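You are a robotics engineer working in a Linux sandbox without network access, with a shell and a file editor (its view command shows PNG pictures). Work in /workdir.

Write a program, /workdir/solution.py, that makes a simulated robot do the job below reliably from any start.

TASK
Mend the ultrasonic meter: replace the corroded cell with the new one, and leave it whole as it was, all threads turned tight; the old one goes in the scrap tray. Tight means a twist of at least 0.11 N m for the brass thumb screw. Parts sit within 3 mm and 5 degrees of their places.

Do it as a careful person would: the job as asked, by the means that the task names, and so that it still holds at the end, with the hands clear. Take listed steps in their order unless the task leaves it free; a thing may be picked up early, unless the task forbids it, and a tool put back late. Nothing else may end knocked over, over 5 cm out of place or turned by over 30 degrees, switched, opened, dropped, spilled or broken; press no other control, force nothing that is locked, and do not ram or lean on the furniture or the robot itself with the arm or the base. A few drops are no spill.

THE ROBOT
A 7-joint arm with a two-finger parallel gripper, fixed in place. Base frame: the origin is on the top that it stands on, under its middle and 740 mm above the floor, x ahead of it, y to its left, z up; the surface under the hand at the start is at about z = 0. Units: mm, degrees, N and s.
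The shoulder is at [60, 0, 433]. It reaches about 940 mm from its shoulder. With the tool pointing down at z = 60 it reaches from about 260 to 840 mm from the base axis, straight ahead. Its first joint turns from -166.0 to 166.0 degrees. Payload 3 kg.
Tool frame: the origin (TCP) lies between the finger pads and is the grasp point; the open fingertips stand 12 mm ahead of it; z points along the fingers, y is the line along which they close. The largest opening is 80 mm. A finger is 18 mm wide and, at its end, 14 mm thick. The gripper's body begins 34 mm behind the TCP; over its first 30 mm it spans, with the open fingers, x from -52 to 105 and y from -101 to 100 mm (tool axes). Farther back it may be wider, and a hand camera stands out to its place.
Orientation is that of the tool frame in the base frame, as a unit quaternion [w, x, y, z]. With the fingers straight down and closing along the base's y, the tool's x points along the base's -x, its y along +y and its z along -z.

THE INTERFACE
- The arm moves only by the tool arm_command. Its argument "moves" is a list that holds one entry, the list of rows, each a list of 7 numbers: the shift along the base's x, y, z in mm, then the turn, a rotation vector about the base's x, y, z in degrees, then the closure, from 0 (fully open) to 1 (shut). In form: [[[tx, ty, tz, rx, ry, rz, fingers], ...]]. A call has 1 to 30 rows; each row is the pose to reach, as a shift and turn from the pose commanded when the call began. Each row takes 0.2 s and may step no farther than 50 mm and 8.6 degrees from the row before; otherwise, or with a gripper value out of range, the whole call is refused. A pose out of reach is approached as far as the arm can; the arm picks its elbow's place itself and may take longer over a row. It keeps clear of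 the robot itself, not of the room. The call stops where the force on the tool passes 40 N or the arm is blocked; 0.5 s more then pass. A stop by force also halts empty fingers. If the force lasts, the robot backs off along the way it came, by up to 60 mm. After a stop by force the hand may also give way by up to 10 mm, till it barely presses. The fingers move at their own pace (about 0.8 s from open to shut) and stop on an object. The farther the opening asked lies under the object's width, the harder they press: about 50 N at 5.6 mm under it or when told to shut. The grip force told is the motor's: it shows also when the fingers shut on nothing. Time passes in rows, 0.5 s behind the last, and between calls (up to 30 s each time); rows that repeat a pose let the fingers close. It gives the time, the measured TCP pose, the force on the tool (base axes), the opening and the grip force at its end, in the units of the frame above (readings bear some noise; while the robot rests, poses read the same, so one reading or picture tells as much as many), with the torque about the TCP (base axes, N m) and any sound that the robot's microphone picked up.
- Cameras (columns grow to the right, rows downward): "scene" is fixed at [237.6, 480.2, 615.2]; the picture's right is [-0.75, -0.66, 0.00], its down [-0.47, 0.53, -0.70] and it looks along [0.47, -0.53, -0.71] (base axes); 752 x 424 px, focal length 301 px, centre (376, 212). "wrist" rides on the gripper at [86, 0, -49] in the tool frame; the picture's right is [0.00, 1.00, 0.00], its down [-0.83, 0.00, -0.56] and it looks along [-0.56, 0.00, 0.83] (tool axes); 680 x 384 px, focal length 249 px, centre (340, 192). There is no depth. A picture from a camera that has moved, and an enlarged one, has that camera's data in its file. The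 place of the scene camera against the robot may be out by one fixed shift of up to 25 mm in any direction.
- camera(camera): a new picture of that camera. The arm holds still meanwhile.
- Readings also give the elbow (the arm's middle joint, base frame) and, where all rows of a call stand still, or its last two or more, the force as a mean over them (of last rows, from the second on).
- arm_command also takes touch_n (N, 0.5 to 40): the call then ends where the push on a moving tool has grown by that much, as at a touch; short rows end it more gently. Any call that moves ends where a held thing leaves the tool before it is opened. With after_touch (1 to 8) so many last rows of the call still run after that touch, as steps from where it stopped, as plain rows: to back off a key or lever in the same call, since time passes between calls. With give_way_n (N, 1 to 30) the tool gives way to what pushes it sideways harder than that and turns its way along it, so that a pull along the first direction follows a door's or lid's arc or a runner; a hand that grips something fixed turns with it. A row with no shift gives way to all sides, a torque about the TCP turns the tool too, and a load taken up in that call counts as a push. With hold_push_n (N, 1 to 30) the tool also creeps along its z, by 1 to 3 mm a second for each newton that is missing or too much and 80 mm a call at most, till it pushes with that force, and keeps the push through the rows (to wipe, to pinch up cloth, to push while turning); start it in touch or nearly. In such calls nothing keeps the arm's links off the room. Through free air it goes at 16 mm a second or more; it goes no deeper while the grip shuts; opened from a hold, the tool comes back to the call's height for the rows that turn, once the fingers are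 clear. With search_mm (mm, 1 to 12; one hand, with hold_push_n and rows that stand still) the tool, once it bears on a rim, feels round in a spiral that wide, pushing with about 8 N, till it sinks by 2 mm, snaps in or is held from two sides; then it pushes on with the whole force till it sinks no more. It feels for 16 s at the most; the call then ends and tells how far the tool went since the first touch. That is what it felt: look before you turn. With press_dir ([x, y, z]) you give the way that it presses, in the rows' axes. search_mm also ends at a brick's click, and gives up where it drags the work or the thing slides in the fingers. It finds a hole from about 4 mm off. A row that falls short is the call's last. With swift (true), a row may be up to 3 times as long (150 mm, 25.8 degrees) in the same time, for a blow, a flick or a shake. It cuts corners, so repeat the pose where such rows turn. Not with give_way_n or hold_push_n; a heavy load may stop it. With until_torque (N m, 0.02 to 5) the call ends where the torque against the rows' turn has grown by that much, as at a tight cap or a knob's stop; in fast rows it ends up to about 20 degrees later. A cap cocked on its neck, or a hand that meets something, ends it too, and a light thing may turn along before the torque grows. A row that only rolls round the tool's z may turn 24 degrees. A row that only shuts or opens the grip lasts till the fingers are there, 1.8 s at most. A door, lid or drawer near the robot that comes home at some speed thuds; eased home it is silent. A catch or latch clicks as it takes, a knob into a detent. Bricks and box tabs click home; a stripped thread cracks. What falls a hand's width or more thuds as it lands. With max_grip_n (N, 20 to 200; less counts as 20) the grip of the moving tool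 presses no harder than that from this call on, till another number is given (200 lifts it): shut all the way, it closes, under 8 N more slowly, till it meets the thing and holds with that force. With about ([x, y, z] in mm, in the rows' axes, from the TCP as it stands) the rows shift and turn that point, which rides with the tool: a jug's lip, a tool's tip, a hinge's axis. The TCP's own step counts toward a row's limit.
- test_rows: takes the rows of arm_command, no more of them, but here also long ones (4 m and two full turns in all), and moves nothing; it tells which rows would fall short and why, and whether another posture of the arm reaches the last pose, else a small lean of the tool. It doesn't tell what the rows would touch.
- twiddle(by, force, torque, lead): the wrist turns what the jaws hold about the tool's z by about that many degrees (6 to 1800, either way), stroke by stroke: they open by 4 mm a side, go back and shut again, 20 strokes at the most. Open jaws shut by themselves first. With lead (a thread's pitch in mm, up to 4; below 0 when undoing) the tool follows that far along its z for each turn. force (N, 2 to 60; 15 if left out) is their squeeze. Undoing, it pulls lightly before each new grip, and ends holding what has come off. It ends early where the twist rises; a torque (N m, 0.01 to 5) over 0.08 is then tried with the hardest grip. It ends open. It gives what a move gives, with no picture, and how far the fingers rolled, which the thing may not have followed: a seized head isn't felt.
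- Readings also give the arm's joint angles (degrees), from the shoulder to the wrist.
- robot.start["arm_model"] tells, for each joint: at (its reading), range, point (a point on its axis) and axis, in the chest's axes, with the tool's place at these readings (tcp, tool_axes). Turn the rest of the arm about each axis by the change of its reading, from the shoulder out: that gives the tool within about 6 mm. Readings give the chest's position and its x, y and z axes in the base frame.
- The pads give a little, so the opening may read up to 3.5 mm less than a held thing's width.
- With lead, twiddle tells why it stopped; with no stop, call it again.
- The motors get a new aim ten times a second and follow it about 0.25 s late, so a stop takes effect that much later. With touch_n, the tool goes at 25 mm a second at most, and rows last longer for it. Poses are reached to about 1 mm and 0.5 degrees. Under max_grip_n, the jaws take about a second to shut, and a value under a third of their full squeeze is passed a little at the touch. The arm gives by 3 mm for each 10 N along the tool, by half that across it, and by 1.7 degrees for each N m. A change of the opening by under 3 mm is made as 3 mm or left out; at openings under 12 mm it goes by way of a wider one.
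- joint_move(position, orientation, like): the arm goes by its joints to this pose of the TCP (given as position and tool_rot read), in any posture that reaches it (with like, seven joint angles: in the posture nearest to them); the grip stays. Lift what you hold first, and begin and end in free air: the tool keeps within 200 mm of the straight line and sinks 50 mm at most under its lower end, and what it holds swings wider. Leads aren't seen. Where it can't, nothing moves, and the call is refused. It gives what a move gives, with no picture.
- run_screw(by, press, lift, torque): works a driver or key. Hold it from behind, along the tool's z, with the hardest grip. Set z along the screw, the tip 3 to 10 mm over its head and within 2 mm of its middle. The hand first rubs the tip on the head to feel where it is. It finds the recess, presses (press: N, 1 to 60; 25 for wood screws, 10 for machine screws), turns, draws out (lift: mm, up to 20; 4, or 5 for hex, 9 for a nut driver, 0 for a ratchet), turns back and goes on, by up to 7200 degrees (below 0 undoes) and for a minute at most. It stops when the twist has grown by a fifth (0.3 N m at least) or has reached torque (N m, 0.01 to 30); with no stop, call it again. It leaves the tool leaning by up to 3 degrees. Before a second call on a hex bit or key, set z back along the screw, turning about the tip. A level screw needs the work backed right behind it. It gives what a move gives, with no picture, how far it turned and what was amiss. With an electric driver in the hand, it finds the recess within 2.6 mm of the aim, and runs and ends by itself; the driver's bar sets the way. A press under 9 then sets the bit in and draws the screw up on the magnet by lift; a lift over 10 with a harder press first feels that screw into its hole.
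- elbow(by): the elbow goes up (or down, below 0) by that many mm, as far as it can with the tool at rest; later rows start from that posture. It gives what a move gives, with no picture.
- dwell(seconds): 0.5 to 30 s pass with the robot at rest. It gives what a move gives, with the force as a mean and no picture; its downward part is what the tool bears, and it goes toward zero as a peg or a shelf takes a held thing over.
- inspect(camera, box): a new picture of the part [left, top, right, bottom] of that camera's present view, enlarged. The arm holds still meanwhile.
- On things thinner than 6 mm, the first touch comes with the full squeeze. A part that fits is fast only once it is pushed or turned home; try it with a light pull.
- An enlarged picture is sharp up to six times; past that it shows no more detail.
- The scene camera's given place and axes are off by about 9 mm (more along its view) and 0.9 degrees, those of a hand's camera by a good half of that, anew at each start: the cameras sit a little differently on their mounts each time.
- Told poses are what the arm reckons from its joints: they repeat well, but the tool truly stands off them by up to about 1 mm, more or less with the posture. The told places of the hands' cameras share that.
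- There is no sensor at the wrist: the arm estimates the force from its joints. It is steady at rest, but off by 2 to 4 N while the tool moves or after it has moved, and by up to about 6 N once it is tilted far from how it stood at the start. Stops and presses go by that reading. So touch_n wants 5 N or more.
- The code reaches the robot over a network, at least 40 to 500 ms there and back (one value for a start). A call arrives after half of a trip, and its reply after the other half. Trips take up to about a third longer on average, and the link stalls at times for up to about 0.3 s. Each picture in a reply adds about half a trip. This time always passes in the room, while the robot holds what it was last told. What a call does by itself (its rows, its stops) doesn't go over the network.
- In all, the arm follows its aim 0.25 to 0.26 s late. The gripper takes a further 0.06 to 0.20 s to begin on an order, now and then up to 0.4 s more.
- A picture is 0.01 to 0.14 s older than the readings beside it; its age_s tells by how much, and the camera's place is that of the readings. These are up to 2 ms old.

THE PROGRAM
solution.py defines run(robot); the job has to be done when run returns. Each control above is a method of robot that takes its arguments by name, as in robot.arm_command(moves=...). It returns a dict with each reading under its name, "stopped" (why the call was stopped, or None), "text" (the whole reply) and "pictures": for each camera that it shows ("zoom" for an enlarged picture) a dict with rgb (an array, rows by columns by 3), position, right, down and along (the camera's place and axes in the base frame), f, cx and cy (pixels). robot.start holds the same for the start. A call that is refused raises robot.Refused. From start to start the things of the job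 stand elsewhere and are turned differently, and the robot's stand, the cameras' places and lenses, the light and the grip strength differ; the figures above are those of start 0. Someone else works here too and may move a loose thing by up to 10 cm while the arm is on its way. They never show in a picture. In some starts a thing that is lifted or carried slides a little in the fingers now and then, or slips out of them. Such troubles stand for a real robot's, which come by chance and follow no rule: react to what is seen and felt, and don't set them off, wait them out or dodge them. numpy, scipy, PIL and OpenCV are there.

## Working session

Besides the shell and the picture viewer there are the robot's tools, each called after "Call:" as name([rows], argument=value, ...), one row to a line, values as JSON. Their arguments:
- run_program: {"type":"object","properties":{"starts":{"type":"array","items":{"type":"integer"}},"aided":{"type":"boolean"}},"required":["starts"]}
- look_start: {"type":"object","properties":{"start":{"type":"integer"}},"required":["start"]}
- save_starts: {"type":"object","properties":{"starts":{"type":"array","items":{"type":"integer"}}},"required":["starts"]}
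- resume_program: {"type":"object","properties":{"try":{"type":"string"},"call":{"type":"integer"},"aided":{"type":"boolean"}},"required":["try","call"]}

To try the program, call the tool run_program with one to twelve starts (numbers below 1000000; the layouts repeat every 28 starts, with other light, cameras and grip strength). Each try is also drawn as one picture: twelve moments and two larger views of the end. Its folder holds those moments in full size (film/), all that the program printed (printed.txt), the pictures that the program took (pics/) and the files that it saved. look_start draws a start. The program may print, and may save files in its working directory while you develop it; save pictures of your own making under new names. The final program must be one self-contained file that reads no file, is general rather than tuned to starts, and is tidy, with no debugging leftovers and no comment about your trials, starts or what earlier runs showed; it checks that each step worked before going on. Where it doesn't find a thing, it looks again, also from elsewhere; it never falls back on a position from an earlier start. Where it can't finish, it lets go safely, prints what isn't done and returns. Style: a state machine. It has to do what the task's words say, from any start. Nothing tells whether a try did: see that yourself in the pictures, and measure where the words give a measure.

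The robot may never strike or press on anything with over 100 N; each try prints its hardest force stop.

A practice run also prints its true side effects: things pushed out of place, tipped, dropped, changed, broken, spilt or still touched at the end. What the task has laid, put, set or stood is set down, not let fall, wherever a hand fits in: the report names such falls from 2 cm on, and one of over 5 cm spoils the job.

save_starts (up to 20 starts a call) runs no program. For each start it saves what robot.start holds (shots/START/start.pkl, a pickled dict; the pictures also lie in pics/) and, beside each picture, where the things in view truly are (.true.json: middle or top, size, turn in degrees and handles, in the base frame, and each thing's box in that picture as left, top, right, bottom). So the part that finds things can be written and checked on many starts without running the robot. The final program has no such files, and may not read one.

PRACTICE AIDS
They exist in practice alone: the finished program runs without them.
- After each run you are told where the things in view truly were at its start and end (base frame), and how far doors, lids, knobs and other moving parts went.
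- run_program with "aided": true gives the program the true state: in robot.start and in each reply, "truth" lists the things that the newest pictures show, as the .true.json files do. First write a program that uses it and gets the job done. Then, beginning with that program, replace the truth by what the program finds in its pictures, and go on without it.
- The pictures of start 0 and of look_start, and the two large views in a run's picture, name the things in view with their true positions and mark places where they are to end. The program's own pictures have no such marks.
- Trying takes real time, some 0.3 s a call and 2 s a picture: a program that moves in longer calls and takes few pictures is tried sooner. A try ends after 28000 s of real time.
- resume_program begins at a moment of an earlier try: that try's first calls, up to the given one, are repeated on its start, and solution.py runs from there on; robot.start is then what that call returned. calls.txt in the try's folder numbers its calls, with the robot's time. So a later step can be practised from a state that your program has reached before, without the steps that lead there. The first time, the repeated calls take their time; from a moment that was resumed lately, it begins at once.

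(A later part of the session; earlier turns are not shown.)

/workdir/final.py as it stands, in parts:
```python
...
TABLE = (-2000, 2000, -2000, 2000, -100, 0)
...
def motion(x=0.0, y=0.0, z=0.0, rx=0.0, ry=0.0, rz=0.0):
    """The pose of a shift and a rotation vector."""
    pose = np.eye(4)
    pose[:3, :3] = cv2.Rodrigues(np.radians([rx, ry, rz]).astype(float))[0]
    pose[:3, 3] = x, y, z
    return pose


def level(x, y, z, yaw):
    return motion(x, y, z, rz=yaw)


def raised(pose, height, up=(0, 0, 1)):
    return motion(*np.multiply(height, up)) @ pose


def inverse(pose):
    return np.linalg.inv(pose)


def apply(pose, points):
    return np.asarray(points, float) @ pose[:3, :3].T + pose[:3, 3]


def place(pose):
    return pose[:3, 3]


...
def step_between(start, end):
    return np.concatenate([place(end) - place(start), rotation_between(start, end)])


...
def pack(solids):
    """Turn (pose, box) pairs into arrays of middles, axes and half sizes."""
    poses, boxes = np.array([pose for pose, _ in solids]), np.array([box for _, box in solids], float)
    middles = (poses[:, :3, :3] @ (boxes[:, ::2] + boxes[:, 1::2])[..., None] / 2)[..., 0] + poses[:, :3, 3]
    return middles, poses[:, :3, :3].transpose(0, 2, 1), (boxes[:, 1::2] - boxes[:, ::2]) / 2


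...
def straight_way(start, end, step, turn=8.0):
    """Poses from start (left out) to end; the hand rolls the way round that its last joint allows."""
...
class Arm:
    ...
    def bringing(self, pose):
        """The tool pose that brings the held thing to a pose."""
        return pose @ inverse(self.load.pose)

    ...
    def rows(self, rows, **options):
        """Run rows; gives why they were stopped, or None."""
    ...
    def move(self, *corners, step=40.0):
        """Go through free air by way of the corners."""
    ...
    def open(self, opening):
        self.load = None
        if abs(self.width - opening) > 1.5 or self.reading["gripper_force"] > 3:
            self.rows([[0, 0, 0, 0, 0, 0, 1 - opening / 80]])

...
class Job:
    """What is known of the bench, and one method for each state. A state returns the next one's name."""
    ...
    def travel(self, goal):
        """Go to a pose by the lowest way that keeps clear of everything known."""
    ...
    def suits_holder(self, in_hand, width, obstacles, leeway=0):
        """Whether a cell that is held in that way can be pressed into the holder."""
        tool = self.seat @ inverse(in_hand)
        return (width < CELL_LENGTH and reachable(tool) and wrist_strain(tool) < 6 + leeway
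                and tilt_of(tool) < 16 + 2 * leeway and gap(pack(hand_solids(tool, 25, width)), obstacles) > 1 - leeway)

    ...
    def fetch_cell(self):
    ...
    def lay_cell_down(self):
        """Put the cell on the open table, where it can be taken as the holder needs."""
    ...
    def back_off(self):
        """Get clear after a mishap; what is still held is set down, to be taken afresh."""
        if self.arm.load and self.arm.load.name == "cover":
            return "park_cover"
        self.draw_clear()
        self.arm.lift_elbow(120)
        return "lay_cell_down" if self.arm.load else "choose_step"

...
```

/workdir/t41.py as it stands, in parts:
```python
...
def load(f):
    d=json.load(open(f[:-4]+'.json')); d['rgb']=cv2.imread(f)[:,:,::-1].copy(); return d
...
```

```bash
cd /workdir && cat > solution.py <<'E'
import numpy as np
def run(robot):
    r=robot.start
    print(r['text'][:700]); print(r['stopped'])
    for i in range(14):
        r=robot.camera(camera='scene')
        t=[x for x in r.get('truth',[]) if 'new' in str(x.get('name',x))]
        print(r['time'], str(t)[:200])
E
cat src/z_dev.py | head -80; ls x_*.py; cat x_faults.py
```

```text
# ================================================================ DEV ONLY
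import pickle as _pk, time as _time, traceback as _tb
_REC, _LOG, _EVENTS = [], [], []
_TRUTH, _LEAN, _ELB = {}, [], []
def _log(*a): _LOG.append(' '.join(str(x) for x in a))
def _fmt(v):
    if isinstance(v, np.ndarray) and v.shape == (4, 4):
        return '(%.1f %.1f %.1f y%.1f p%.1f r%.1f)' % (*v[:3, 3], yaw_of(v), np.degrees(np.arcsin(np.clip(v[2, 0], -1, 1))), np.degrees(np.arcsin(np.clip(v[2, 1], -1, 1))))
    if isinstance(v, np.ndarray): return str(np.round(v, 2).tolist())
    if isinstance(v, float): return '%.2f' % v
    return str(v)
def _truth(names):
    return ' | '.join('%s %s y%s t%s' % (t['name'][-9:], t.get('centre', t.get('top')), t['yaw'], t.get('tilt')) for t in _TRUTH.values() if any(n in t['name'] for n in names))
def _now(): return _JOBS[0].arm.reading['time'] if _JOBS else 0
def _watch(owner, name, names, show=lambda r, a: _fmt(r)):
    get, put = (globals().get, globals().__setitem__) if owner is None else (lambda n: getattr(owner, n), lambda n, f: setattr(owner, n, f))
    f = get(name)
    def g(*a, **k):
        r = f(*a, **k); n = names(a) if callable(names) else names
        _log('%6.1f %s' % (_now(), name), show(r, a), ('  TRUE ' + _truth(n)) if _TRUTH and n else '')
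        if name in ('fit_held_cell', 'fit_cover'):
            if r is None: _EVENTS.append('unseen')
            elif distance(r, a[1]) > 3 and _JOBS[0].arm.load: _EVENTS.append('slid%.0f' % distance(r, a[1]))
        return r
    put(name, g)
_cellname = lambda n: ['new cell' if n == 'new cell' else 'corroded']
_watch(None, 'find_cell', lambda a: _cellname(a[1])); _watch(None, 'find_tray', ['tray']); _watch(None, 'find_cover', ['cover']); _watch(None, 'find_leaflet', ['leaf'])
_watch(None, 'fit_cover', ['cover'], lambda r, a: _fmt(r) + ' guess ' + _fmt(a[1])); _watch(None, 'fit_held_cell', ['new cell'], lambda r, a: _fmt(r) + ' guess ' + _fmt(a[1]))
_watch(None, 'calibrate', ['cover'], lambda r, a: '%d %s %s' % (len(a[0]), _fmt(r[0]), _fmt(r[1])))
_watch(Arm, 'twiddle', ['screw'], lambda r, a: r.split('chest axes')[1].split('\n', 1)[1:])
_watch(Job, 'screw_is_held', []); _watch(Job, 'leave_screw', ['screw'], lambda r, a: a[1:])
_watch(Job, 'plan_cell_grasp', lambda a: _cellname(a[1]), lambda r, a: _fmt(a[0].things[a[1]]) + (' none' if r is None else ' cost %.1f op %d w %d tool %s' % (r.cost, r.opening, r.width, _fmt(a[0].things[a[1]] @ r.tool))))
class _Spy:
    def __init__(s, r):
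        s.r = r; s.start = r.start; s.Refused = r.Refused; s.n = 0; s.last = r.start; s.state = ''; s.gain = 1
        if _EXPOSE:
            s.gain = float(np.clip(_EXPOSE / np.median(np.asarray(r.start['pictures']['wrist']['rgb']).mean(2)), *_GAINS)); _EVENTS.append('[gain %.2f]' % s.gain); s.expose(s.start)
    def expose(s, d):
        for p in (d.get('pictures') or {}).values(): p['rgb'] = np.clip(np.asarray(p['rgb']) * s.gain, 0, 255).astype(np.uint8)
    def __getattr__(s, name):
        f = getattr(s.r, name)
        def call(**k):
            load = _JOBS[0].arm.load if _JOBS else None
            if name == 'arm_command' and load and _FAULTS.get(load.name):
                rows = k['moves'][0]; left = _FAULTS[load.name]
                if left[0] < len(rows) - 1:
                    n = left.pop(0); _EVENTS.append('[drop %s]' % load.name); o = 1 - (load.width + 6) / 80
                    k = dict(moves=[[r if i < n else r[:6] + [o] for i, r in enumerate(rows[:n + 3])]], **({'touch_n': k['touch_n']} if 'touch_n' in k else {}))
                    d = f(**k); s.n += 1; _log('     DROP', load.name, d['position'])
                    k = dict(moves=[[[0, 0, 0, 0, 0, 0, o]] * 2]); d = f(**k); s.n += 1; d['stopped'] = 'dev drop'; d['gripper_force'] = 0; s.last = d
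                    return d
                left[0] -= len(rows) - 1
            d = f(**k); s.n += 1
            ts = d.get('truth') or []
            if _EXPOSE: s.expose(d)
            if any('screw' in t['name'] for t in ts):
                for key in [key for key in _TRUTH if 'screw' in key]: del _TRUTH[key]
            for i, t in enumerate(ts): _TRUTH[t['name'] + (str(i) if 'screw' in t['name'] else '')] = t
            if 'position' in d:
                s.last = d; e = np.array(d['elbow'][:2]) - SHOULDER; u = unit(np.array(d['position'][:2]) - SHOULDER); _LEAN.append(u[0] * e[1] - u[1] * e[0]); _ELB.append(d['elbow'])
                if name == 'elbow': _EVENTS.append('[elbow %.0f>%.0f]' % tuple(_LEAN[-2:]))
                if 'blocked' in (d.get('stopped') or '') or 'its limit' in (d.get('stopped') or ''): _EVENTS.append('{#%d %s}' % (s.n, d['stopped'][18:130]))
            if name in ('camera', 'inspect'):
                p = list(d['pictures'].values())[0]
                _REC.append(dict(n=s.n, state=s.state, kind=name, cam=k['camera'], pic={a: b for a, b in p.items() if a != 'rgb'}, truth=d.get('truth'),
                                 reading={a: b for a, b in s.last.items() if a not in ('pictures', 'truth', 'text', 'arm_model')}))
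            elif 'position' in d:
                if d.get('stopped') or d.get('sound') or _VERBOSE:
                    _log('     #%d %s t%.1f p%s F%s w%s g%s J7 %.0f %s %s' % (s.n, name, d['time'], d['position'], d['wrist_force'], d['grip_width'], d['gripper_force'], d['joint angles'][6], (d['stopped'] or '')[:70], d.get('sound') or ''))
            return d
        return call
_VERBOSE, _EXPOSE, _GAINS = False, None, (0.6, 1.45)
_JOBS, _FAULTS, _PRESET = [], {}, None
_SHORT = {'locate_meter': 'L', 'settle_elbow': 'E', 'survey': 'S', 'undo_screw': 'u', 'fetch_cover': 'fC', 'park_cover': 'pC', 'pull_old_cell': 'pull', 'bin_old_cell': 'bin', 'check_tray': 'ct',
          'fetch_cell': 'fc', 'insert_cell': 'ins', 'check_cell': 'cc', 'seat_cover': 'sC', 'start_screw': 's', 'tighten_screw': 't', 'withdraw': 'W', 'back_off': 'BACK'}
_run = run
def run(robot):
    spy = _Spy(robot)
x_cell.py
x_coverdrop.py
x_drop.py
x_elbow.py
x_faults.py
x_faults2.py
x_notight.py
x_probe.py
x_probe_full.py
x_side.py
x_side2.py
x_tilt.py
x_torque.py
x_wrist.py
import random,os; _R=random.Random(os.urandom(8))
_FAULTS={'old cell':[_R.randrange(5,24)],'new cell':[_R.randrange(4,26)]}
```

Call:
resume_program(try="112_start7029", call=124, aided=true)

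```text
start 7029: the program crashed; ended at 279 s after 1 calls; force stops 0; side effects: sv cell on the floor; picture: runs/113_start7029/film.png
truly, at the start (base frame, mm): white battery cover middle [540.0, 292.0, 92.0], turned 180.0 degrees; new cell middle [358.0, 452.0, 9.0], turned 149.0 degrees; brass thumb screw middle [584.0, 292.0, 97.0], turned -180.0 degrees; brass thumb screw middle [496.0, 292.0, 97.0], turned -180.0 degrees; scrap tray top [770.0, 170.0, 4.0], turned 0.0 degrees; leaflet middle [514.0, -52.0, 133.0], turned -176.0 degrees
truly, at the end (base frame, mm): white battery cover middle [540.0, 235.0, 98.0], turned 180.0 degrees; new cell middle [485.0, 484.0, 9.0], turned -159.0 degrees; brass thumb screw middle [584.0, 234.0, 108.0], turned 14.0 degrees; brass thumb screw middle [496.0, 234.0, 108.0], turned 14.0 degrees; leaflet middle [514.0, -52.0, 133.0], turned -176.0 degrees
time: 278.4
position: [538.9, 338.6, 129.4]
tool_rot: [0.06, 0.998, -0.002, 0.0]
wrist_force: [0.9, 1.6, -0.3]
wrist_torque: [-0.19, 0.29, -0.11]
grip_width: 0.0
gripper_force: 33.7
joint angles: [12.8, 40.0, 23.2, 112.5, -34.1, 38.9, -119.9]
elbow: [308.0, 90.1, 626.0]
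joints allow a turn about the tool's z of: [290.0, -100.0]
chest position: [0.1, -0.1, 433.0]
chest axes: [[1.0, 0.0, 0.0], [0.0, 1.0, 0.0], [0.0, 0.0, 1.0]]
heard: thud
stopped in row 19: the held thing left the tool; the commanded pose is now the measured one
stopped in row 19: the held thing left the tool; the commanded pose is now the measured one
Traceback (most recent call last):
  File "solution.py", line 8, in run
    print(r['time'], str(t)[:200])
          ~^^^^^^^^
KeyError: 'time'
```

```bash
cd /workdir && cat > solution.py <<'E'
import numpy as np
def run(robot):
    r=robot.start
    for i in range(10):
        r=robot.camera(camera='scene')
        t=[x for x in r.get('truth',[]) if 'new' in x['name']]
        print(r['text'][:40].replace('\n',' '), [(x.get('centre'),x.get('yaw'),x.get('tilt')) for x in t])
E
sed -n 80,140p src/z_dev.py; cat t48.py; cat x_faults2.py; cat preset.py preset2.py
```

```text
    spy = _Spy(robot)
    jobs = _JOBS
    if _PRESET:
        spy.start = dict(robot.start, pictures=spy.camera(camera='wrist')['pictures'])
        init = Job.__init__
        def preset(self, r):
            init(self, r); P = {k: np.array(v) for k, v in _PRESET.items()}
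            self.set_meter(P['meter']); self.leaflet = P['leaflet']; self.arm.mount_error = P['mount']; self.arm.cast = P['cast']
            self.things.update({'scrap tray': P['tray'], 'new cell': P['cell']}); self.screws = {1: 'loose', -1: 'loose'}; self.surveyed = True
            self.arm.closure = 1 - self.arm.width / 80
        Job.__init__ = preset; Job.locate_meter = lambda self: 'choose_step'
    for name, f in list(vars(Job).items()):
        if callable(f) and f.__code__.co_argcount == 1 and not name.startswith('_') and name in _STATES:
            def wrap_(f, name):
                def g(self):
                    if not jobs: jobs.append(self)
                    spy.state = name; _EVENTS.append(_SHORT.get(name, name))
                    _log('%6.1f == %s (call %d)' % (self.arm.reading['time'], name, spy.n))
                    try: return f(self)
                    except Exception as e:
                        _EVENTS.append('!%s(%s)' % (type(e).__name__, str(e.args[0] if e.args else '')[:60]))
                        _log('       !! %s %s at %s' % (type(e).__name__, e.args[:1], [x.name + ':' + str(x.lineno) for x in _tb.extract_tb(e.__traceback__)][1:])); raise
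                return g
            setattr(Job, name, wrap_(f, name))
    try: _run(spy)
    finally:
        j = jobs[0]
        _log('END', _fmt(j.meter), _truth(['cover', 'screw', 'cell', 'tray']))
        open('log.txt', 'w').write('\n'.join(_LOG) + '\n'); print(' '.join(_EVENTS), '| lean %.0f..%.0f mast %.0f' % (min(_LEAN[18:] or [0]), max(_LEAN[18:] or [0]), min(np.hypot(e[0] + 166, e[1] - 181) for e in _ELB[18:] or _ELB)))
        _pk.dump(dict(rec=_REC, mount=j.arm.mount_error, cast=j.arm.cast, meter=j.meter, leaflet=j.leaflet, things=j.things, truth=_TRUTH, gain=spy.gain), open('rec.pkl', 'wb'))
_STATES = [s for s in STATES if s != "choose_step"]
# offline: paths actually commanded by travel() versus the obstacle model, for random goals
import glob,pickle,numpy as np,sys
import solution as S
rng=np.random.default_rng(0); worst=[]
class FakeArm(S.Arm):
    def __init__(s,pose): s._p=pose; s.aim=pose; s.load=None; s.w=58; s.path=[]
    pose=property(lambda s:s._p); width=property(lambda s:s.w)
    def follow(s,poses,**k):
        a=s._p
        for p in poses: s.path+=S.straight_way(a,p,5,3); a=p
        s._p=s.aim=poses[-1]
for d in sorted(glob.glob('runs/10[123]_start*')):
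    R=pickle.load(open(d+'/rec.pkl','rb')); j=S.Job.__new__(S.Job); j.snags=[]; j.old_binned=True
    j.meter,j.leaflet=R['meter'],R['leaflet']; j.things=dict(R['things']); j.things['cover']=j.meter@S.motion(y=57,z=S.LCD_Z); j.things['old cell']=None
    out=[]
    for k in range(int(sys.argv[1])):
        j.arm=FakeArm(np.eye(4)); j.things['new cell']=c=j.meter@S.level(rng.uniform(-220,220),rng.uniform(-150,120),9,rng.uniform(0,360))
        if S.gap(S.pack([(S.raised(c,2),S.CELL_BOX)]),j.obstacles('new cell'))<0: continue
        g=j.plan_cell_grasp('new cell')
        if g is None: continue
        j.arm=FakeArm(j.lookout(S.place(c),159,rng.uniform(-170,70))); j.arm.w=g.opening
        def leg(name,goal):
            j.arm.path=[]; j.travel(goal); o=j.obstacles(); rs=[j.room(p,o) for p in j.arm.path]; m=min(rs); out.append((round(m,1),name,'ends',round(rs[0],1),round(rs[-1],1),'at',int(np.argmin(rs)),len(rs)))
        leg('over',S.raised(c@g.tool,50)); leg('28',S.raised(c@g.tool,28))
        j.arm=FakeArm(S.raised(c@g.tool,25)); j.arm.w=g.width; j.arm.load=S.Load('new cell',g.width,g.in_hand)
        if j.suits_holder(g.in_hand,g.width,j.obstacles(),1): leg('carry',j.arm.bringing(S.motion(*(-45*j.meter[:3,1]))@S.raised(j.seat,34)))
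        else: leg('lay',S.raised(j.arm.bringing(j.free_spot(range(-90,91,30),9.5,g.width+10)),20))
    print(d[5:],len(out),sorted(out)[:3],flush=True)
import random,os; _R=random.Random(os.urandom(8))
_FAULTS={'old cell':[_R.randrange(5,11)]}
_mh=Job.measure_held_cell; _once=[]
def _mh2(self):
    r=_mh(self)
    if not _once: _once.append(1); _FAULTS['new cell']=[_R.randrange(1,5)]
    return r
Job.measure_held_cell=_mh2
# preset.py RUN START : prints the dev line that restores the job state after both screws are loose
import sys,pickle,re,numpy as np
d='runs/%s_start%s'%tuple(sys.argv[1:3]); r=pickle.load(open(d+'/rec.pkl','rb')); t=open(d+'/log.txt').read()
m=re.search(r'new=\(([-\d.]+) ([-\d.]+) ([-\d.]+) y([-\d.]+)',t); x,y,z,a=map(float,m.groups()); a=np.radians(a)
cell=[[np.cos(a),-np.sin(a),0,x],[np.sin(a),np.cos(a),0,y],[0,0,1,z],[0,0,0,1]]
P=dict(meter=r['meter'],leaflet=r['leaflet'],mount=r['mount'],cast=r['cast'],tray=r['things']['scrap tray'],cell=cell)
print('_PRESET=',{k:np.array(v,float).tolist() for k,v in P.items()})
print('import random,os; _R=random.Random(os.urandom(8))')
# preset2.py RUNDIR : dev line that restores the job state after the old cell is binned (things as at the end of that run)
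import sys,pickle,numpy as np
r=pickle.load(open('runs/%s/rec.pkl'%sys.argv[1],'rb'))
P=dict(meter=r['meter'],leaflet=r['leaflet'],mount=r['mount'],cast=r['cast'],tray=r['things']['scrap tray'],cell=r['things']['new cell'])
print('_PRESET=',{k:np.array(v,float).tolist() for k,v in P.items()})
print('''def _pre(self):
    self.old_pulled=self.old_binned=True; self.cover_state='parked'; self.things['cover']=self.meter@motion(y=COVER_REST_Y,z=LCD_Z); self.things['old cell']=raised(self.things['scrap tray'],13); return 'choose_step'
_run0=_run
def _run(robot):
    Job.locate_meter=(lambda self:(_JOBS.append(self),_pre(self))[1]); _run0(robot)''')
```

Call:
resume_program(try="112_start7029", call=124, aided=true)

```text
start 7029: the program ran to its end; ended at 281 s after 10 calls; force stops 0; side effects: sv cell is still touched; picture: runs/114_start7029/film.png
truly, at the start (base frame, mm): white battery cover middle [540.0, 292.0, 92.0], turned 180.0 degrees; new cell middle [358.0, 452.0, 9.0], turned 149.0 degrees; brass thumb screw middle [584.0, 292.0, 97.0], turned -180.0 degrees; brass thumb screw middle [496.0, 292.0, 97.0], turned -180.0 degrees; scrap tray top [770.0, 170.0, 4.0], turned 0.0 degrees; leaflet middle [514.0, -52.0, 133.0], turned -176.0 degrees
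truly, at the end (base frame, mm): white battery cover middle [540.0, 235.0, 98.0], turned 180.0 degrees; new cell middle [540.0, 338.0, 125.0], turned 180.0 degrees; brass thumb screw middle [584.0, 234.0, 108.0], turned 14.0 degrees; brass thumb screw middle [496.0, 234.0, 108.0], turned 14.0 degrees; leaflet middle [514.0, -52.0, 133.0], turned -176.0 degrees
taken [([540.0, 338.0, 125.0], 180.0, 7)]
taken [([540.0, 338.0, 125.0], 180.0, 7)]
taken [([540.0, 338.0, 125.0], 180.0, 7)]
taken [([540.0, 338.0, 125.0], 180.0, 7)]
taken [([540.0, 338.0, 125.0], 180.0, 7)]
taken [([540.0, 338.0, 125.0], 180.0, 7)]
taken [([540.0, 338.0, 125.0], 180.0, 7)]
taken [([540.0, 338.0, 125.0], 180.0, 7)]
taken [([540.0, 338.0, 125.0], 180.0, 7)]
taken [([540.0, 338.0, 125.0], 180.0, 7)]
```

```bash
cd /workdir && cp final.py solution.py && ls runs | wc -l && for d in runs/*; do if [ -f $d/log.txt ] && grep -q "Dropped" $d/log.txt && ! grep -q "DROP" $d/log.txt; then echo "== $d"; grep -A6 -B2 "!! Dropped" $d/log.txt | grep -E "Dropped|held thing|find_cell|find_cover" | cut -c1-210; fi; done 2>/dev/null | head -90; ls runs/*/log.txt | wc -l
```

```text
476
== runs/023_start7
     #86 arm_command t224.2 p[105.3, 587.2, 130.8] F[2.1, -0.9, -0.3] w22.0 g0.0 J7 -125 stopped in row 4: the held thing left the tool; the commanded pose is  
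       !! Dropped ('cover',) at ['fetch_cover:1275', 'move:853', 'follow:845', 'rows:835']
     #127 arm_command t312.8 p[-8.1, 417.2, 39.2] F[0.9, -1.4, -1.2] w32.2 g0.1 J7 -163 stopped in row 11: the held thing left the tool; the commanded pose is 
       !! Dropped ('new cell',) at ['lay_cell_down:1421', 'travel:1035', 'move:853', 'follow:845', 'rows:835']
== runs/035_start16
     #149 arm_command t279.9 p[490.3, 311.8, 131.6] F[0.2, -2.4, 0.8] w17.6 g0.0 J7 15 stopped in row 7: the held thing left the tool; the commanded pose is  
       !! Dropped ('cover',) at ['seat_cover:1380', 'set_cover_down:1360', 'ease_cover:1347', 'feel:899', 'follow:885', 'rows:875']
== runs/037_start11
     #101 arm_command t227.1 p[156.3, 489.9, 120.6] F[1.5, -0.5, 0.4] w0.0 g32.4 J7 -15 stopped in row 8: the held thing left the tool; the commanded pose is  
       !! Dropped ('old cell',) at ['pull_old_cell:1444', 'move:893', 'follow:885', 'rows:875']
     #144 arm_command t297.9 p[16.8, 486.1, 104.6] F[1.4, -0.7, 0.4] w0.0 g34.4 J7 -15 stopped in row 4: the held thing left the tool; the commanded pose is  
       !! Dropped ('new cell',) at ['insert_cell:1510', 'travel:1079', 'move:893', 'follow:885', 'rows:875']
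     #181 arm_command t349.1 p[214.7, 489.7, 131.9] F[1.4, 0.7, -1.2] w13.2 g0.0 J7 -35 stopped in row 4: the held thing left the tool; the commanded pose is  
       !! Dropped ('cover',) at ['fetch_cover:1331', 'move:893', 'follow:885', 'rows:875']
== runs/048_start505
     #85 arm_command t211.5 p[540.4, 292.1, 130.3] F[0.3, -0.4, 0.1] w6.1 g0.1 J7 8 stopped in row 5: the held thing left the tool; the commanded pose is  
       !! Dropped ('cover',) at ['fetch_cover:1390', 'move:923', 'follow:915', 'rows:903']
== runs/048_start514
     #88 arm_command t202.2 p[489.0, 312.3, 131.3] F[-0.1, 1.0, -0.4] w3.3 g0.0 J7 11 stopped in row 8: the held thing left the tool; the commanded pose is  
       !! Dropped ('cover',) at ['park_cover:1434', 'set_cover_down:1419', 'ease_cover:1406', 'feel:946', 'follow:915', 'rows:903']
     #135 arm_command t270.6 p[489.1, 386.7, 129.4] F[-0.5, -0.3, 0.3] w0.0 g30.2 J7 26 stopped in row 14: the held thing left the tool; the commanded pose is 
       !! Dropped ('new cell',) at ['insert_cell:1573', 'travel:1136', 'move:923', 'follow:915', 'rows:903']
== runs/063_start1015
     #194 arm_command t432.9 p[8.9, 416.2, 79.8] F[0.0, -0.4, 1.8] w7.6 g0.0 J7 -157 stopped in row 8: the held thing left the tool; the commanded pose is  
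       !! Dropped ('new cell',) at ['lay_cell_down:1576', 'travel:1155', 'move:940', 'follow:932', 'rows:920']
 438.2 find_cell (76.5 452.5 10.7 y37.1 p2.7 r0.0)   TRUE new cell [77.0, 454.0, 18.0] y44.0 t148
== runs/063_start1017
     #103 arm_command t220.7 p[529.1, 294.7, 138.1] F[-0.8, -0.2, -0.9] w0.0 g27.3 J7 29 stopped in row 4: the held thing left the tool; the commanded pose is  
       !! Dropped ('old cell',) at ['bin_old_cell:1552', 'travel:1155', 'move:940', 'follow:932', 'rows:920']
 224.9 find_cell None   TRUE oded cell [501.0, 270.0, 91.0] y168.0 t87
     #152 arm_command t307.6 p[626.2, 184.3, 134.4] F[-0.2, 0.4, 1.6] w0.0 g30.8 J7 -155 stopped in row 10: the held thing left the tool; the commanded pose is 
       !! Dropped ('old cell',) at ['bin_old_cell:1552', 'travel:1155', 'move:940', 'follow:932', 'rows:920']
 311.5 find_cell (613.2 197.9 10.5 y177.8 p-0.4 r-0.0)   TRUE oded cell [614.0, 198.0, 9.0] y179.0 t94
== runs/063_start1025
     #120 arm_command t245.5 p[396.2, 542.9, 129.3] F[0.8, 0.5, -0.7] w0.0 g19.4 J7 -66 stopped in row 6: the held thing left the tool; the commanded pose is  
       !! Dropped ('new cell',) at ['insert_cell:1593', 'travel:1155', 'move:940', 'follow:932', 'rows:920']
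 249.7 find_cell (400.1 535.4 10.6 y104.1 p1.4 r0.0)   TRUE new cell [400.0, 536.0, 9.0] y105.0 t1
== runs/067_start1004
     #122 arm_command t278.1 p[249.6, 593.2, 128.9] F[-1.8, -0.3, 0.4] w0.0 g34.1 J7 -84 stopped in row 20: the held thing left the tool; the commanded pose is 
       !! Dropped ('new cell',) at ['insert_cell:1620', 'travel:1168', 'move:946', 'follow:938', 'rows:926']
 282.6 find_cell (225.9 689.6 10.1 y17.6 p-1.6 r0.1)   TRUE new cell [227.0, 689.0, 9.0] y17.0 t72
 287.7 find_cell (226.4 690.0 9.0 y16.5 p0.1 r0.0)   TRUE new cell [227.0, 689.0, 9.0] y17.0 t72
== runs/068_start1006
     #104 arm_command t229.1 p[675.8, -291.2, 137.4] F[-0.5, 1.8, 0.1] w0.0 g31.0 J7 10 stopped in row 10: the held thing left the tool; the commanded pose is 
       !! Dropped ('old cell',) at ['bin_old_cell:1575', 'travel:1168', 'move:946', 'follow:938', 'rows:926']
 233.3 find_cell (667.1 -296.0 9.8 y136.1 p-2.3 r0.1)   TRUE oded cell [666.0, -295.0, 9.0] y137.0 t171
 241.8 find_cell (667.4 -296.6 10.4 y136.9 p-1.5 r0.1)   TRUE oded cell [666.0, -295.0, 9.0] y137.0 t171
== runs/068_start1015
     #209 arm_command t455.9 p[147.0, 745.0, 136.1] F[0.1, -1.0, 0.4] w0.0 g35.1 J7 45 stopped in row 5: the held thing left the tool; the commanded pose is  
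       !! Dropped ('cover',) at ['seat_cover:1479', 'set_cover_down:1457', 'travel:1168', 'move:946', 'follow:938', 'rows:926']
 461.9 find_cover (145.7 746.1 0.1 y-136.0 p-0.1 r-0.0)   TRUE ery cover [146.0, 745.0, 14.0] y-136.0 t0
== runs/070_start1000
     #122 arm_command t259.8 p[370.7, 228.2, 116.3] F[0.6, 0.1, 0.4] w23.4 g0.1 J7 -18 stopped in row 22: the held thing left the tool; the commanded pose is 
       !! Dropped ('new cell',) at ['lay_cell_down:1599', 'travel:1168', 'move:946', 'follow:938', 'rows:926']
 263.9 find_cell (372.9 249.1 10.5 y-90.5 p-1.2 r0.0)   TRUE new cell [373.0, 248.0, 13.0] y-91.0 t113
 270.1 find_cell (372.1 247.7 12.7 y-91.4 p0.1 r0.0)   TRUE new cell [373.0, 248.0, 13.0] y-91.0 t113
     #159 arm_command t326.8 p[539.2, 287.5, 129.4] F[-1.9, -0.8, 0.6] w0.0 g34.7 J7 23 stopped in row 13: the held thing left the tool; the commanded pose is 
       !! Dropped ('new cell',) at ['insert_cell:1616', 'travel:1168', 'move:946', 'follow:938', 'rows:926']
 330.9 find_cell (510.8 283.8 9.6 y-179.0 p-0.9 r-0.0)   TRUE new cell [511.0, 284.0, 9.0] y-179.0 t137
 344.4 find_cell None   TRUE new cell [511.0, 284.0, 9.0] y-179.0 t137
== runs/079_start3023
     #105 arm_command t231.2 p[712.7, 189.8, 132.5] F[-1.6, 1.0, -1.0] w0.0 g37.7 J7 6 stopped in row 13: the held thing left the tool; the commanded pose is 
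       !! Dropped ('old cell',) at ['bin_old_cell:1590', 'travel:1171', 'move:949', 'follow:941', 'rows:929']
 235.6 find_cell (754.9 428.6 10.9 y-11.2 p0.8 r0.0)   TRUE oded cell [756.0, 429.0, 9.0] y-12.0 t150
 240.8 find_cell (755.6 429.6 9.4 y-11.2 p-0.4 r-0.0)   TRUE oded cell [756.0, 429.0, 9.0] y-12.0 t150
== runs/079_start4004
     #121 arm_command t288.7 p[539.8, 237.0, 129.2] F[0.2, 2.0, -0.2] w0.0 g36.3 J7 29 stopped in row 23: the held thing left the tool; the commanded pose is 
       !! Dropped ('new cell',) at ['insert_cell:1631', 'travel:1171', 'move:949', 'follow:941', 'rows:929']
 293.5 find_cell (539.6 229.7 10.5 y178.6 p-2.5 r-0.0)   TRUE new cell [540.0, 231.0, 9.0] y-179.0 t5
 306.9 find_cell (539.4 230.0 11.0 y-178.8 p1.9 r-0.0)   TRUE new cell [540.0, 231.0, 9.0] y-179.0 t5
== runs/099_start23
     #150 arm_command t284.4 p[489.7, 303.0, 128.0] F[0.7, -0.8, -0.4] w12.9 g0.0 J7 19 stopped in row 5: the held thing left the tool; the commanded pose is  
       !! Dropped ('cover',) at ['seat_cover:1496', 'set_cover_down:1476', 'ease_cover:1463', 'feel:988', 'follow:943', 'rows:931']
 289.7 find_cover (489.8 300.7 84.3 y-179.8 p0.2 r0.0)   TRUE ery cover [491.0, 300.0, 98.0] y-180.0 t0
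== runs/099_start6020
     #122 arm_command t251.5 p[494.2, 262.4, 129.6] F[-0.1, 1.3, 0.2] w0.0 g29.1 J7 -8 stopped in row 18: the held thing left the tool; the commanded pose is 
       !! Dropped ('new cell',) at ['insert_cell:1637', 'travel:1179', 'move:951', 'follow:943', 'rows:931']
 255.7 find_cell None   TRUE new cell [489.0, 265.0, 9.0] y-132.0 t24
 259.3 find_cell (488.9 266.4 10.7 y-132.4 p-0.5 r0.0)   TRUE new cell [489.0, 265.0, 9.0] y-132.0 t24
 273.5 find_cell (488.9 266.2 9.2 y-131.9 p-0.3 r0.0)   TRUE new cell [489.0, 265.0, 9.0] y-132.0 t24
== runs/101_start8010
     #120 arm_command t250.9 p[502.8, 351.6, 129.6] F[-2.3, -0.6, 0.2] w0.0 g36.3 J7 26 stopped in row 14: the held thing left the tool; the commanded pose is 
       !! Dropped ('new cell',) at ['insert_cell:1651', 'travel:1190', 'move:962', 'follow:954', 'rows:942']
 254.9 find_cell (482.4 351.3 10.0 y-156.8 p-1.2 r-0.0)   TRUE new cell [482.0, 352.0, 9.0] y-156.0 t43
 264.4 find_cell (481.7 351.8 9.7 y-157.5 p0.9 r0.0)   TRUE new cell [482.0, 352.0, 9.0] y-156.0 t43
== runs/102_start8023
     #104 arm_command t237.7 p[312.4, 575.2, 149.2] F[-1.3, 0.0, 0.3] w0.0 g37.7 J7 24 stopped in row 11: the held thing left the tool; the commanded pose is 
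       !! Dropped ('old cell',) at ['bin_old_cell:1611', 'search:1210', 'travel:1190', 'move:962', 'follow:954', 'rows:942']
 242.2 find_cell (349.9 673.3 10.4 y64.6 p-0.8 r0.0)   TRUE oded cell [351.0, 674.0, 9.0] y65.0 t176
304
```

```bash
cd /workdir && cat > x_edge.py <<'E'
# dev experiment: let go of the new cell at 125 mm in front of the meter, arriving at carry speed; log how far it rolls
import random, os
_R = random.Random(os.urandom(8))
def _true_cell(robot, job):
    for cam in ('scene', 'wrist'):
        for t in robot.camera(camera=cam).get('truth') or []:
            if t['name'] == 'new cell': return t
def run(robot):
    job = Job(robot); arm = job.arm; state = 'locate_meter'
    while state != 'choose_step': state = getattr(job, state)()
    job.old_pulled = job.old_binned = True; job.things['old cell'] = None
    ys = sorted([_R.uniform(-90, -40) for _ in range(7)]); out = []
    try:
        for y in ys:
            for k in range(8):
                try:
                    s = job.fetch_cell()
                    if s == 'insert_cell':
                        if job.suits_holder(arm.load.pose, arm.load.width, pack([(np.eye(4), TABLE)]), leeway=1): break
                        job.lay_cell_down()
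                except Dropped as d: job.things[d.args[0]] = d.args[1]; job.back_off()
                except Blocked: job.back_off()
            else: break
            hover = lambda yy, x=0: arm.bringing(motion(*(yy * job.meter[:3, 1] + x * job.meter[:3, 0])) @ raised(job.seat, 34))
            x0 = _R.uniform(-50, 50)
            try:
                a, b = hover(y - 55, x0), hover(y)
                job.travel(a)
                poses = straight_way(arm.aim, b, 18); o = 1 - 26 / 80; n = len(poses) - _R.choice((1, 2))
                arm.load = None
                arm.rows([[*step_between(arm.aim, p), 1.0 if i < n else o] for i, p in enumerate(poses + poses[-1:] * 2)])
            except Dropped as d:
                out.append('nat'); y = place(inverse(job.meter) @ d.args[1])[1]; job.back_off()
            robot.dwell(seconds=4); arm.open(50); arm.move(raised(arm.pose, 120))
            t = _true_cell(robot, job)
            if t is None or t['centre'][2] < 0: out.append('y%.0f LOST' % y); break
            p = apply(inverse(job.meter), t['centre']); out.append('y%.0f>(%.0f,%.0f,%.0f)' % (y, *p))
            job.things['new cell'] = level(*t['centre'], t['yaw'])
    except Unfinished as e: out.append(str(e))
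    print(' '.join(out))
E
cat final.py x_edge.py > solution.py
```

```text
(no output)
```

Call:
run_program(starts=[0,1,2,3,4,9,10,13,14,16,19,24], aided=true)

```text
start 0: the program ran to its end; ended at 566 s after 219 calls; force stops 0; side effects: none; picture: runs/115_start0/film.png
truly, at the start (base frame, mm): white battery cover middle [540.0, 192.0, 92.0], turned 180.0 degrees; new cell middle [378.0, 320.0, 9.0], turned -49.0 degrees; brass thumb screw middle [584.0, 192.0, 97.0], turned -180.0 degrees; brass thumb screw middle [496.0, 192.0, 97.0], turned -180.0 degrees; scrap tray top [770.0, 70.0, 4.0], turned 0.0 degrees; leaflet middle [461.0, -140.0, 133.0], turned 178.0 degrees
truly, at the end (base frame, mm): white battery cover middle [540.0, 192.0, 92.0], turned 180.0 degrees; new cell middle [480.0, 330.0, 9.0], turned 160.0 degrees; brass thumb screw middle [584.0, 192.0, 97.0], turned -180.0 degrees; brass thumb screw middle [496.0, 192.0, 97.0], turned -180.0 degrees
y-84>(-0,-78,9) y-76>(2,-70,9) y-76>(4,-74,9) y-68>(3,-66,9) y-63>(5,-80,9) y-56>(16,-77,9) nat y-127>(60,-138,9)

start 1: the program ran to its end; ended at 402 s after 156 calls; force stops 0; side effects: none; picture: runs/115_start1/film.png
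truly, at the start (base frame, mm): white battery cover middle [540.0, 292.0, 92.0], turned 180.0 degrees; new cell middle [358.0, 452.0, 9.0], turned 149.0 degrees; brass thumb screw middle [584.0, 292.0, 97.0], turned -180.0 degrees; brass thumb screw middle [496.0, 292.0, 97.0], turned -180.0 degrees; scrap tray top [770.0, 170.0, 4.0], turned 0.0 degrees; leaflet middle [514.0, -52.0, 133.0], turned -176.0 degrees; scrap tray middle [770.0, 170.0, 15.0], turned 180.0 degrees
truly, at the end (base frame, mm): white battery cover middle [540.0, 292.0, 92.0], turned 180.0 degrees; new cell middle [531.0, 347.0, 25.0], turned -60.0 degrees; brass thumb screw middle [584.0, 292.0, 97.0], turned -180.0 degrees; brass thumb screw middle [496.0, 292.0, 97.0], turned -180.0 degrees; scrap tray top [770.0, 170.0, 4.0], turned 0.0 degrees; scrap tray middle [770.0, 170.0, 15.0], turned 180.0 degrees; leaflet middle [514.0, -52.0, 133.0], turned -176.0 degrees
y-90>(4,-91,9) y-89>(3,-88,9) y-85>(-1,-93,9) y-51>(9,-56,25) the new cell was not found

start 2: the program ran to its end; ended at 647 s after 217 calls; force stops 0; side effects: none; picture: runs/115_start2/film.png
truly, at the start (base frame, mm): white battery cover middle [540.0, 292.0, 92.0], turned 180.0 degrees; new cell middle [341.0, 415.0, 9.0], turned -106.0 degrees; brass thumb screw middle [584.0, 292.0, 97.0], turned -180.0 degrees; brass thumb screw middle [496.0, 292.0, 97.0], turned -180.0 degrees; scrap tray top [770.0, 170.0, 4.0], turned 0.0 degrees
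truly, at the end (base frame, mm): white battery cover middle [540.0, 292.0, 92.0], turned 180.0 degrees; new cell middle [531.0, 358.0, 9.0], turned -179.0 degrees; brass thumb screw middle [584.0, 292.0, 97.0], turned -180.0 degrees; brass thumb screw middle [496.0, 292.0, 97.0], turned -180.0 degrees; scrap tray middle [770.0, 170.0, 15.0], turned 180.0 degrees; leaflet middle [508.0, -28.0, 133.0], turned -172.0 degrees
y-88>(-4,-92,9) y-84>(1,-85,9) y-78>(1,-69,9) y-74>(1,-79,9) y-66>(-2,-56,9) y-65>(8,-71,9) y-58>(9,-66,9)

start 3: the program ran to its end; ended at 598 s after 213 calls; force stops 0; side effects: none; picture: runs/115_start3/film.png
truly, at the start (base frame, mm): white battery cover middle [490.0, 192.0, 92.0], turned 180.0 degrees; new cell middle [326.0, 258.0, 9.0], turned 14.0 degrees; brass thumb screw middle [534.0, 192.0, 97.0], turned -180.0 degrees; brass thumb screw middle [446.0, 192.0, 97.0], turned -180.0 degrees; scrap tray top [720.0, 70.0, 4.0], turned 0.0 degrees; scrap tray middle [720.0, 70.0, 15.0], turned 180.0 degrees
truly, at the end (base frame, mm): white battery cover middle [490.0, 192.0, 92.0], turned 180.0 degrees; new cell middle [483.0, 253.0, 9.0], turned 180.0 degrees; brass thumb screw middle [534.0, 192.0, 97.0], turned -180.0 degrees; brass thumb screw middle [446.0, 192.0, 97.0], turned -180.0 degrees; scrap tray top [720.0, 70.0, 4.0], turned 0.0 degrees; scrap tray middle [720.0, 70.0, 15.0], turned 180.0 degrees; leaflet middle [439.0, -116.0, 133.0], turned -175.0 degrees
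y-88>(1,-83,9) y-81>(2,-89,9) y-74>(2,-74,9) y-61>(-1,-80,9) y-58>(15,-72,9) y-56>(-11,-71,9) y-46>(7,-61,9)

start 4: the program ran to its end; ended at 487 s after 210 calls; force stops 0; side effects: none; picture: runs/115_start4/film.png
truly, at the start (base frame, mm): white battery cover middle [458.0, 235.0, 92.0], turned -135.0 degrees; new cell middle [250.0, 278.0, 9.0], turned 114.0 degrees; brass thumb screw middle [489.0, 266.0, 97.0], turned -135.0 degrees; brass thumb screw middle [427.0, 204.0, 97.0], turned -135.0 degrees; scrap tray top [707.0, 311.0, 4.0], turned 45.0 degrees; leaflet middle [703.0, 11.0, 133.0], turned -139.0 degrees; scrap tray middle [707.0, 311.0, 15.0], turned -135.0 degrees
truly, at the end (base frame, mm): white battery cover middle [458.0, 235.0, 92.0], turned -135.0 degrees; new cell middle [428.0, 264.0, 9.0], turned -133.0 degrees; brass thumb screw middle [489.0, 266.0, 97.0], turned -135.0 degrees; brass thumb screw middle [427.0, 204.0, 97.0], turned -135.0 degrees; scrap tray top [707.0, 311.0, 4.0], turned 45.0 degrees; scrap tray middle [707.0, 311.0, 15.0], turned -135.0 degrees; leaflet middle [703.0, 11.0, 133.0], turned -139.0 degrees
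y-85>(-2,-81,9) y-85>(-0,-86,9) y-79>(2,-76,9) y-70>(-16,-78,9) y-63>(5,-52,9) y-58>(-9,-68,9) y-45>(1,-42,9)

start 9: the program ran to its end; ended at 345 s after 141 calls; force stops 0; side effects: none; picture: runs/115_start9/film.png
truly, at the start (base frame, mm): white battery cover middle [490.0, 292.0, 92.0], turned 180.0 degrees; new cell middle [310.0, 410.0, 9.0], turned -10.0 degrees; brass thumb screw middle [534.0, 292.0, 97.0], turned -180.0 degrees; brass thumb screw middle [446.0, 292.0, 97.0], turned -180.0 degrees; scrap tray top [720.0, 170.0, 4.0], turned 0.0 degrees
truly, at the end (base frame, mm): white battery cover middle [490.0, 292.0, 92.0], turned 180.0 degrees; new cell middle [493.0, 365.0, 25.0], turned -57.0 degrees; brass thumb screw middle [534.0, 292.0, 97.0], turned -180.0 degrees; brass thumb screw middle [446.0, 292.0, 97.0], turned -180.0 degrees; scrap tray top [720.0, 170.0, 4.0], turned 0.0 degrees; scrap tray middle [720.0, 170.0, 15.0], turned 180.0 degrees; leaflet middle [448.0, -46.0, 133.0], turned -177.0 degrees
y-78>(-2,-86,9) y-73>(1,-61,9) y-69>(-4,-73,25) the new cell was not found

start 10: the program ran to its end; ended at 393 s after 157 calls; force stops 0; side effects: none; picture: runs/115_start10/film.png
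truly, at the start (base frame, mm): white battery cover middle [490.0, 342.0, 92.0], turned 180.0 degrees; new cell middle [331.0, 400.0, 9.0], turned -146.0 degrees; brass thumb screw middle [534.0, 342.0, 97.0], turned -180.0 degrees; brass thumb screw middle [446.0, 342.0, 97.0], turned -180.0 degrees; scrap tray top [720.0, 220.0, 4.0], turned 0.0 degrees; leaflet middle [616.0, 12.0, 133.0], turned 177.0 degrees; scrap tray middle [720.0, 220.0, 15.0], turned 180.0 degrees
truly, at the end (base frame, mm): white battery cover middle [490.0, 342.0, 92.0], turned 180.0 degrees; new cell middle [483.0, 385.0, 25.0], turned -64.0 degrees; brass thumb screw middle [534.0, 342.0, 97.0], turned -180.0 degrees; brass thumb screw middle [446.0, 342.0, 97.0], turned -180.0 degrees; scrap tray top [720.0, 220.0, 4.0], turned 0.0 degrees; leaflet middle [616.0, 12.0, 133.0], turned 177.0 degrees; scrap tray middle [720.0, 220.0, 15.0], turned 180.0 degrees
y-71>(-1,-76,9) y-61>(-4,-77,9) y-60>(6,-58,9) y-56>(6,-43,25) the new cell was not found

start 13: the program ran to its end; ended at 551 s after 221 calls; force stops 0; side effects: none; picture: runs/115_start13/film.png
truly, at the start (base frame, mm): white battery cover middle [458.0, 305.0, 92.0], turned -135.0 degrees; new cell middle [284.0, 197.0, 9.0], turned 94.0 degrees; brass thumb screw middle [489.0, 337.0, 97.0], turned -135.0 degrees; brass thumb screw middle [427.0, 274.0, 97.0], turned -135.0 degrees; scrap tray top [707.0, 382.0, 4.0], turned 45.0 degrees; leaflet middle [581.0, 24.0, 133.0], turned -127.0 degrees; scrap tray middle [707.0, 382.0, 15.0], turned -135.0 degrees
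truly, at the end (base frame, mm): white battery cover middle [458.0, 305.0, 92.0], turned -135.0 degrees; new cell middle [418.0, 350.0, 9.0], turned -134.0 degrees; brass thumb screw middle [489.0, 337.0, 97.0], turned -135.0 degrees; brass thumb screw middle [427.0, 274.0, 97.0], turned -135.0 degrees; scrap tray top [707.0, 382.0, 4.0], turned 45.0 degrees; scrap tray middle [707.0, 382.0, 15.0], turned -135.0 degrees; leaflet middle [581.0, 24.0, 133.0], turned -127.0 degrees
y-77>(7,-72,9) y-72>(4,-90,9) y-56>(-2,-68,9) y-54>(9,-59,9) y-49>(-1,-56,9) y-44>(0,-39,9) y-43>(-3,-60,9)

start 14: the program ran to its end; ended at 490 s after 206 calls; force stops 0; side effects: none; picture: runs/115_start14/film.png
truly, at the start (base frame, mm): white battery cover middle [158.0, 490.0, 92.0], turned -90.0 degrees; new cell middle [64.0, 401.0, 9.0], turned 21.0 degrees; brass thumb screw middle [158.0, 534.0, 97.0], turned -90.0 degrees; brass thumb screw middle [158.0, 446.0, 97.0], turned -90.0 degrees; scrap tray top [280.0, 720.0, 4.0], turned 90.0 degrees
truly, at the end (base frame, mm): white battery cover middle [158.0, 490.0, 92.0], turned -90.0 degrees; new cell middle [108.0, 465.0, 9.0], turned -82.0 degrees; brass thumb screw middle [158.0, 534.0, 97.0], turned -90.0 degrees; brass thumb screw middle [158.0, 446.0, 97.0], turned -90.0 degrees; scrap tray top [280.0, 720.0, 4.0], turned 90.0 degrees; scrap tray middle [280.0, 720.0, 15.0], turned -90.0 degrees; leaflet middle [494.0, 520.0, 133.0], turned -96.0 degrees
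y-83>(20,-101,9) y-78>(-5,-82,9) y-73>(-3,-72,9) y-66>(6,-74,9) y-65>(-4,-58,9) y-52>(-1,-53,9) y-50>(25,-50,9)

start 16: the program ran to its end; ended at 510 s after 206 calls; force stops 0; side effects: none; picture: runs/115_start16/film.png
truly, at the start (base frame, mm): white battery cover middle [490.0, 342.0, 92.0], turned 180.0 degrees; new cell middle [360.0, 445.0, 9.0], turned 6.0 degrees; brass thumb screw middle [534.0, 342.0, 97.0], turned -180.0 degrees; brass thumb screw middle [446.0, 342.0, 97.0], turned -180.0 degrees; scrap tray top [720.0, 220.0, 4.0], turned 0.0 degrees; leaflet middle [614.0, -19.0, 133.0], turned -179.0 degrees
truly, at the end (base frame, mm): white battery cover middle [490.0, 342.0, 92.0], turned 180.0 degrees; new cell middle [500.0, 379.0, 25.0], turned 145.0 degrees; brass thumb screw middle [534.0, 342.0, 97.0], turned -180.0 degrees; brass thumb screw middle [446.0, 342.0, 97.0], turned -180.0 degrees; scrap tray top [720.0, 220.0, 4.0], turned 0.0 degrees; scrap tray middle [720.0, 220.0, 15.0], turned 180.0 degrees; leaflet middle [614.0, -19.0, 133.0], turned -179.0 degrees
y-79>(-8,-89,9) y-71>(10,-81,9) y-57>(-0,-58,9) y-55>(-2,-67,9) y-48>(-1,-47,9) y-45>(-5,-63,9) y-44>(-10,-37,25)

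start 19: the program ran to its end; ended at 230 s after 100 calls; force stops 0; side effects: sv cell is still touched; picture: runs/115_start19/film.png
truly, at the start (base frame, mm): white battery cover middle [540.0, 342.0, 92.0], turned 180.0 degrees; new cell middle [467.0, 517.0, 9.0], turned -103.0 degrees; brass thumb screw middle [584.0, 342.0, 97.0], turned -180.0 degrees; brass thumb screw middle [496.0, 342.0, 97.0], turned -180.0 degrees; scrap tray top [770.0, 220.0, 4.0], turned 0.0 degrees; leaflet middle [433.0, 50.0, 133.0], turned 166.0 degrees
truly, at the end (base frame, mm): white battery cover middle [540.0, 342.0, 92.0], turned 180.0 degrees; new cell middle [488.0, 463.0, 196.0], turned 159.0 degrees; brass thumb screw middle [584.0, 342.0, 97.0], turned -180.0 degrees; brass thumb screw middle [496.0, 342.0, 97.0], turned -180.0 degrees; scrap tray top [770.0, 220.0, 4.0], turned 0.0 degrees; scrap tray middle [770.0, 220.0, 15.0], turned 180.0 degrees; leaflet middle [433.0, 50.0, 133.0], turned 166.0 degrees
y-86>(3,-86,9) y-68>(8,-75,9)

start 24: the program ran to its end; ended at 555 s after 212 calls; force stops 0; side effects: none; picture: runs/115_start24/film.png
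truly, at the start (base frame, mm): white battery cover middle [246.0, 518.0, 92.0], turned -135.0 degrees; new cell middle [317.0, 670.0, 9.0], turned 46.0 degrees; brass thumb screw middle [277.0, 549.0, 97.0], turned -135.0 degrees; brass thumb screw middle [215.0, 486.0, 97.0], turned -135.0 degrees; scrap tray top [495.0, 594.0, 4.0], turned 45.0 degrees; leaflet middle [375.0, 227.0, 133.0], turned -138.0 degrees; scrap tray middle [495.0, 594.0, 15.0], turned -135.0 degrees
truly, at the end (base frame, mm): white battery cover middle [246.0, 518.0, 92.0], turned -135.0 degrees; new cell middle [212.0, 553.0, 25.0], turned -11.0 degrees; brass thumb screw middle [277.0, 549.0, 97.0], turned -135.0 degrees; brass thumb screw middle [215.0, 486.0, 97.0], turned -135.0 degrees; scrap tray middle [495.0, 594.0, 15.0], turned -135.0 degrees; leaflet middle [375.0, 227.0, 133.0], turned -138.0 degrees
y-80>(2,-78,9) y-74>(14,-90,9) y-74>(7,-79,9) y-74>(-12,-72,9) y-52>(-2,-65,9) y-51>(12,-47,9) y-49>(-0,-49,25)
```

```bash
cd /workdir && cp final.py solution.py; grep -n "^def \|^# ---" src/c_find.py; sed -n '/the cells/,/the tray\|the cover/p' src/c_find.py | head -230
```

```text
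2:# ---------------------------------------------------------------- finding the meter
4:def meter_pattern():
20:def brass_spots(view, z):
31:def find_meter(view, least_score):
63:def lcd_outline(view, pose):
73:def match_lcd(view, meter, span, yaws):
95:def calibrate(sightings, meter):
123:# ---------------------------------------------------------------- finding the loose things
125:def find_leaflet(views, meter):
162:def leaflet_solids():
170:def shows_leaflet(view, pixel, leaflet):
182:def tray_body():
188:def find_tray(view):
203:def cell_outline(view, pose):
220:def sleeve_patches(view, name):
227:def fit_sleeve(view, pixels, guess, pitch):
236:def pixels_on_cell(view, pose, xs):
244:def cell_likeness(view, name, pose):
254:def resting_places(view, pixel, meter, tipped):
270:def cell_guesses(view, name, meter, leaflet, tipped):
285:def find_cell(view, name, meter, leaflet, hints=()):
304:def fit_held_cell(view, guess):
310:def cover_outline(view, pose):
329:def fit_cover(view, guess, slack):
335:def cover_evenness(view, pose):
348:def find_cover(view, last):
```

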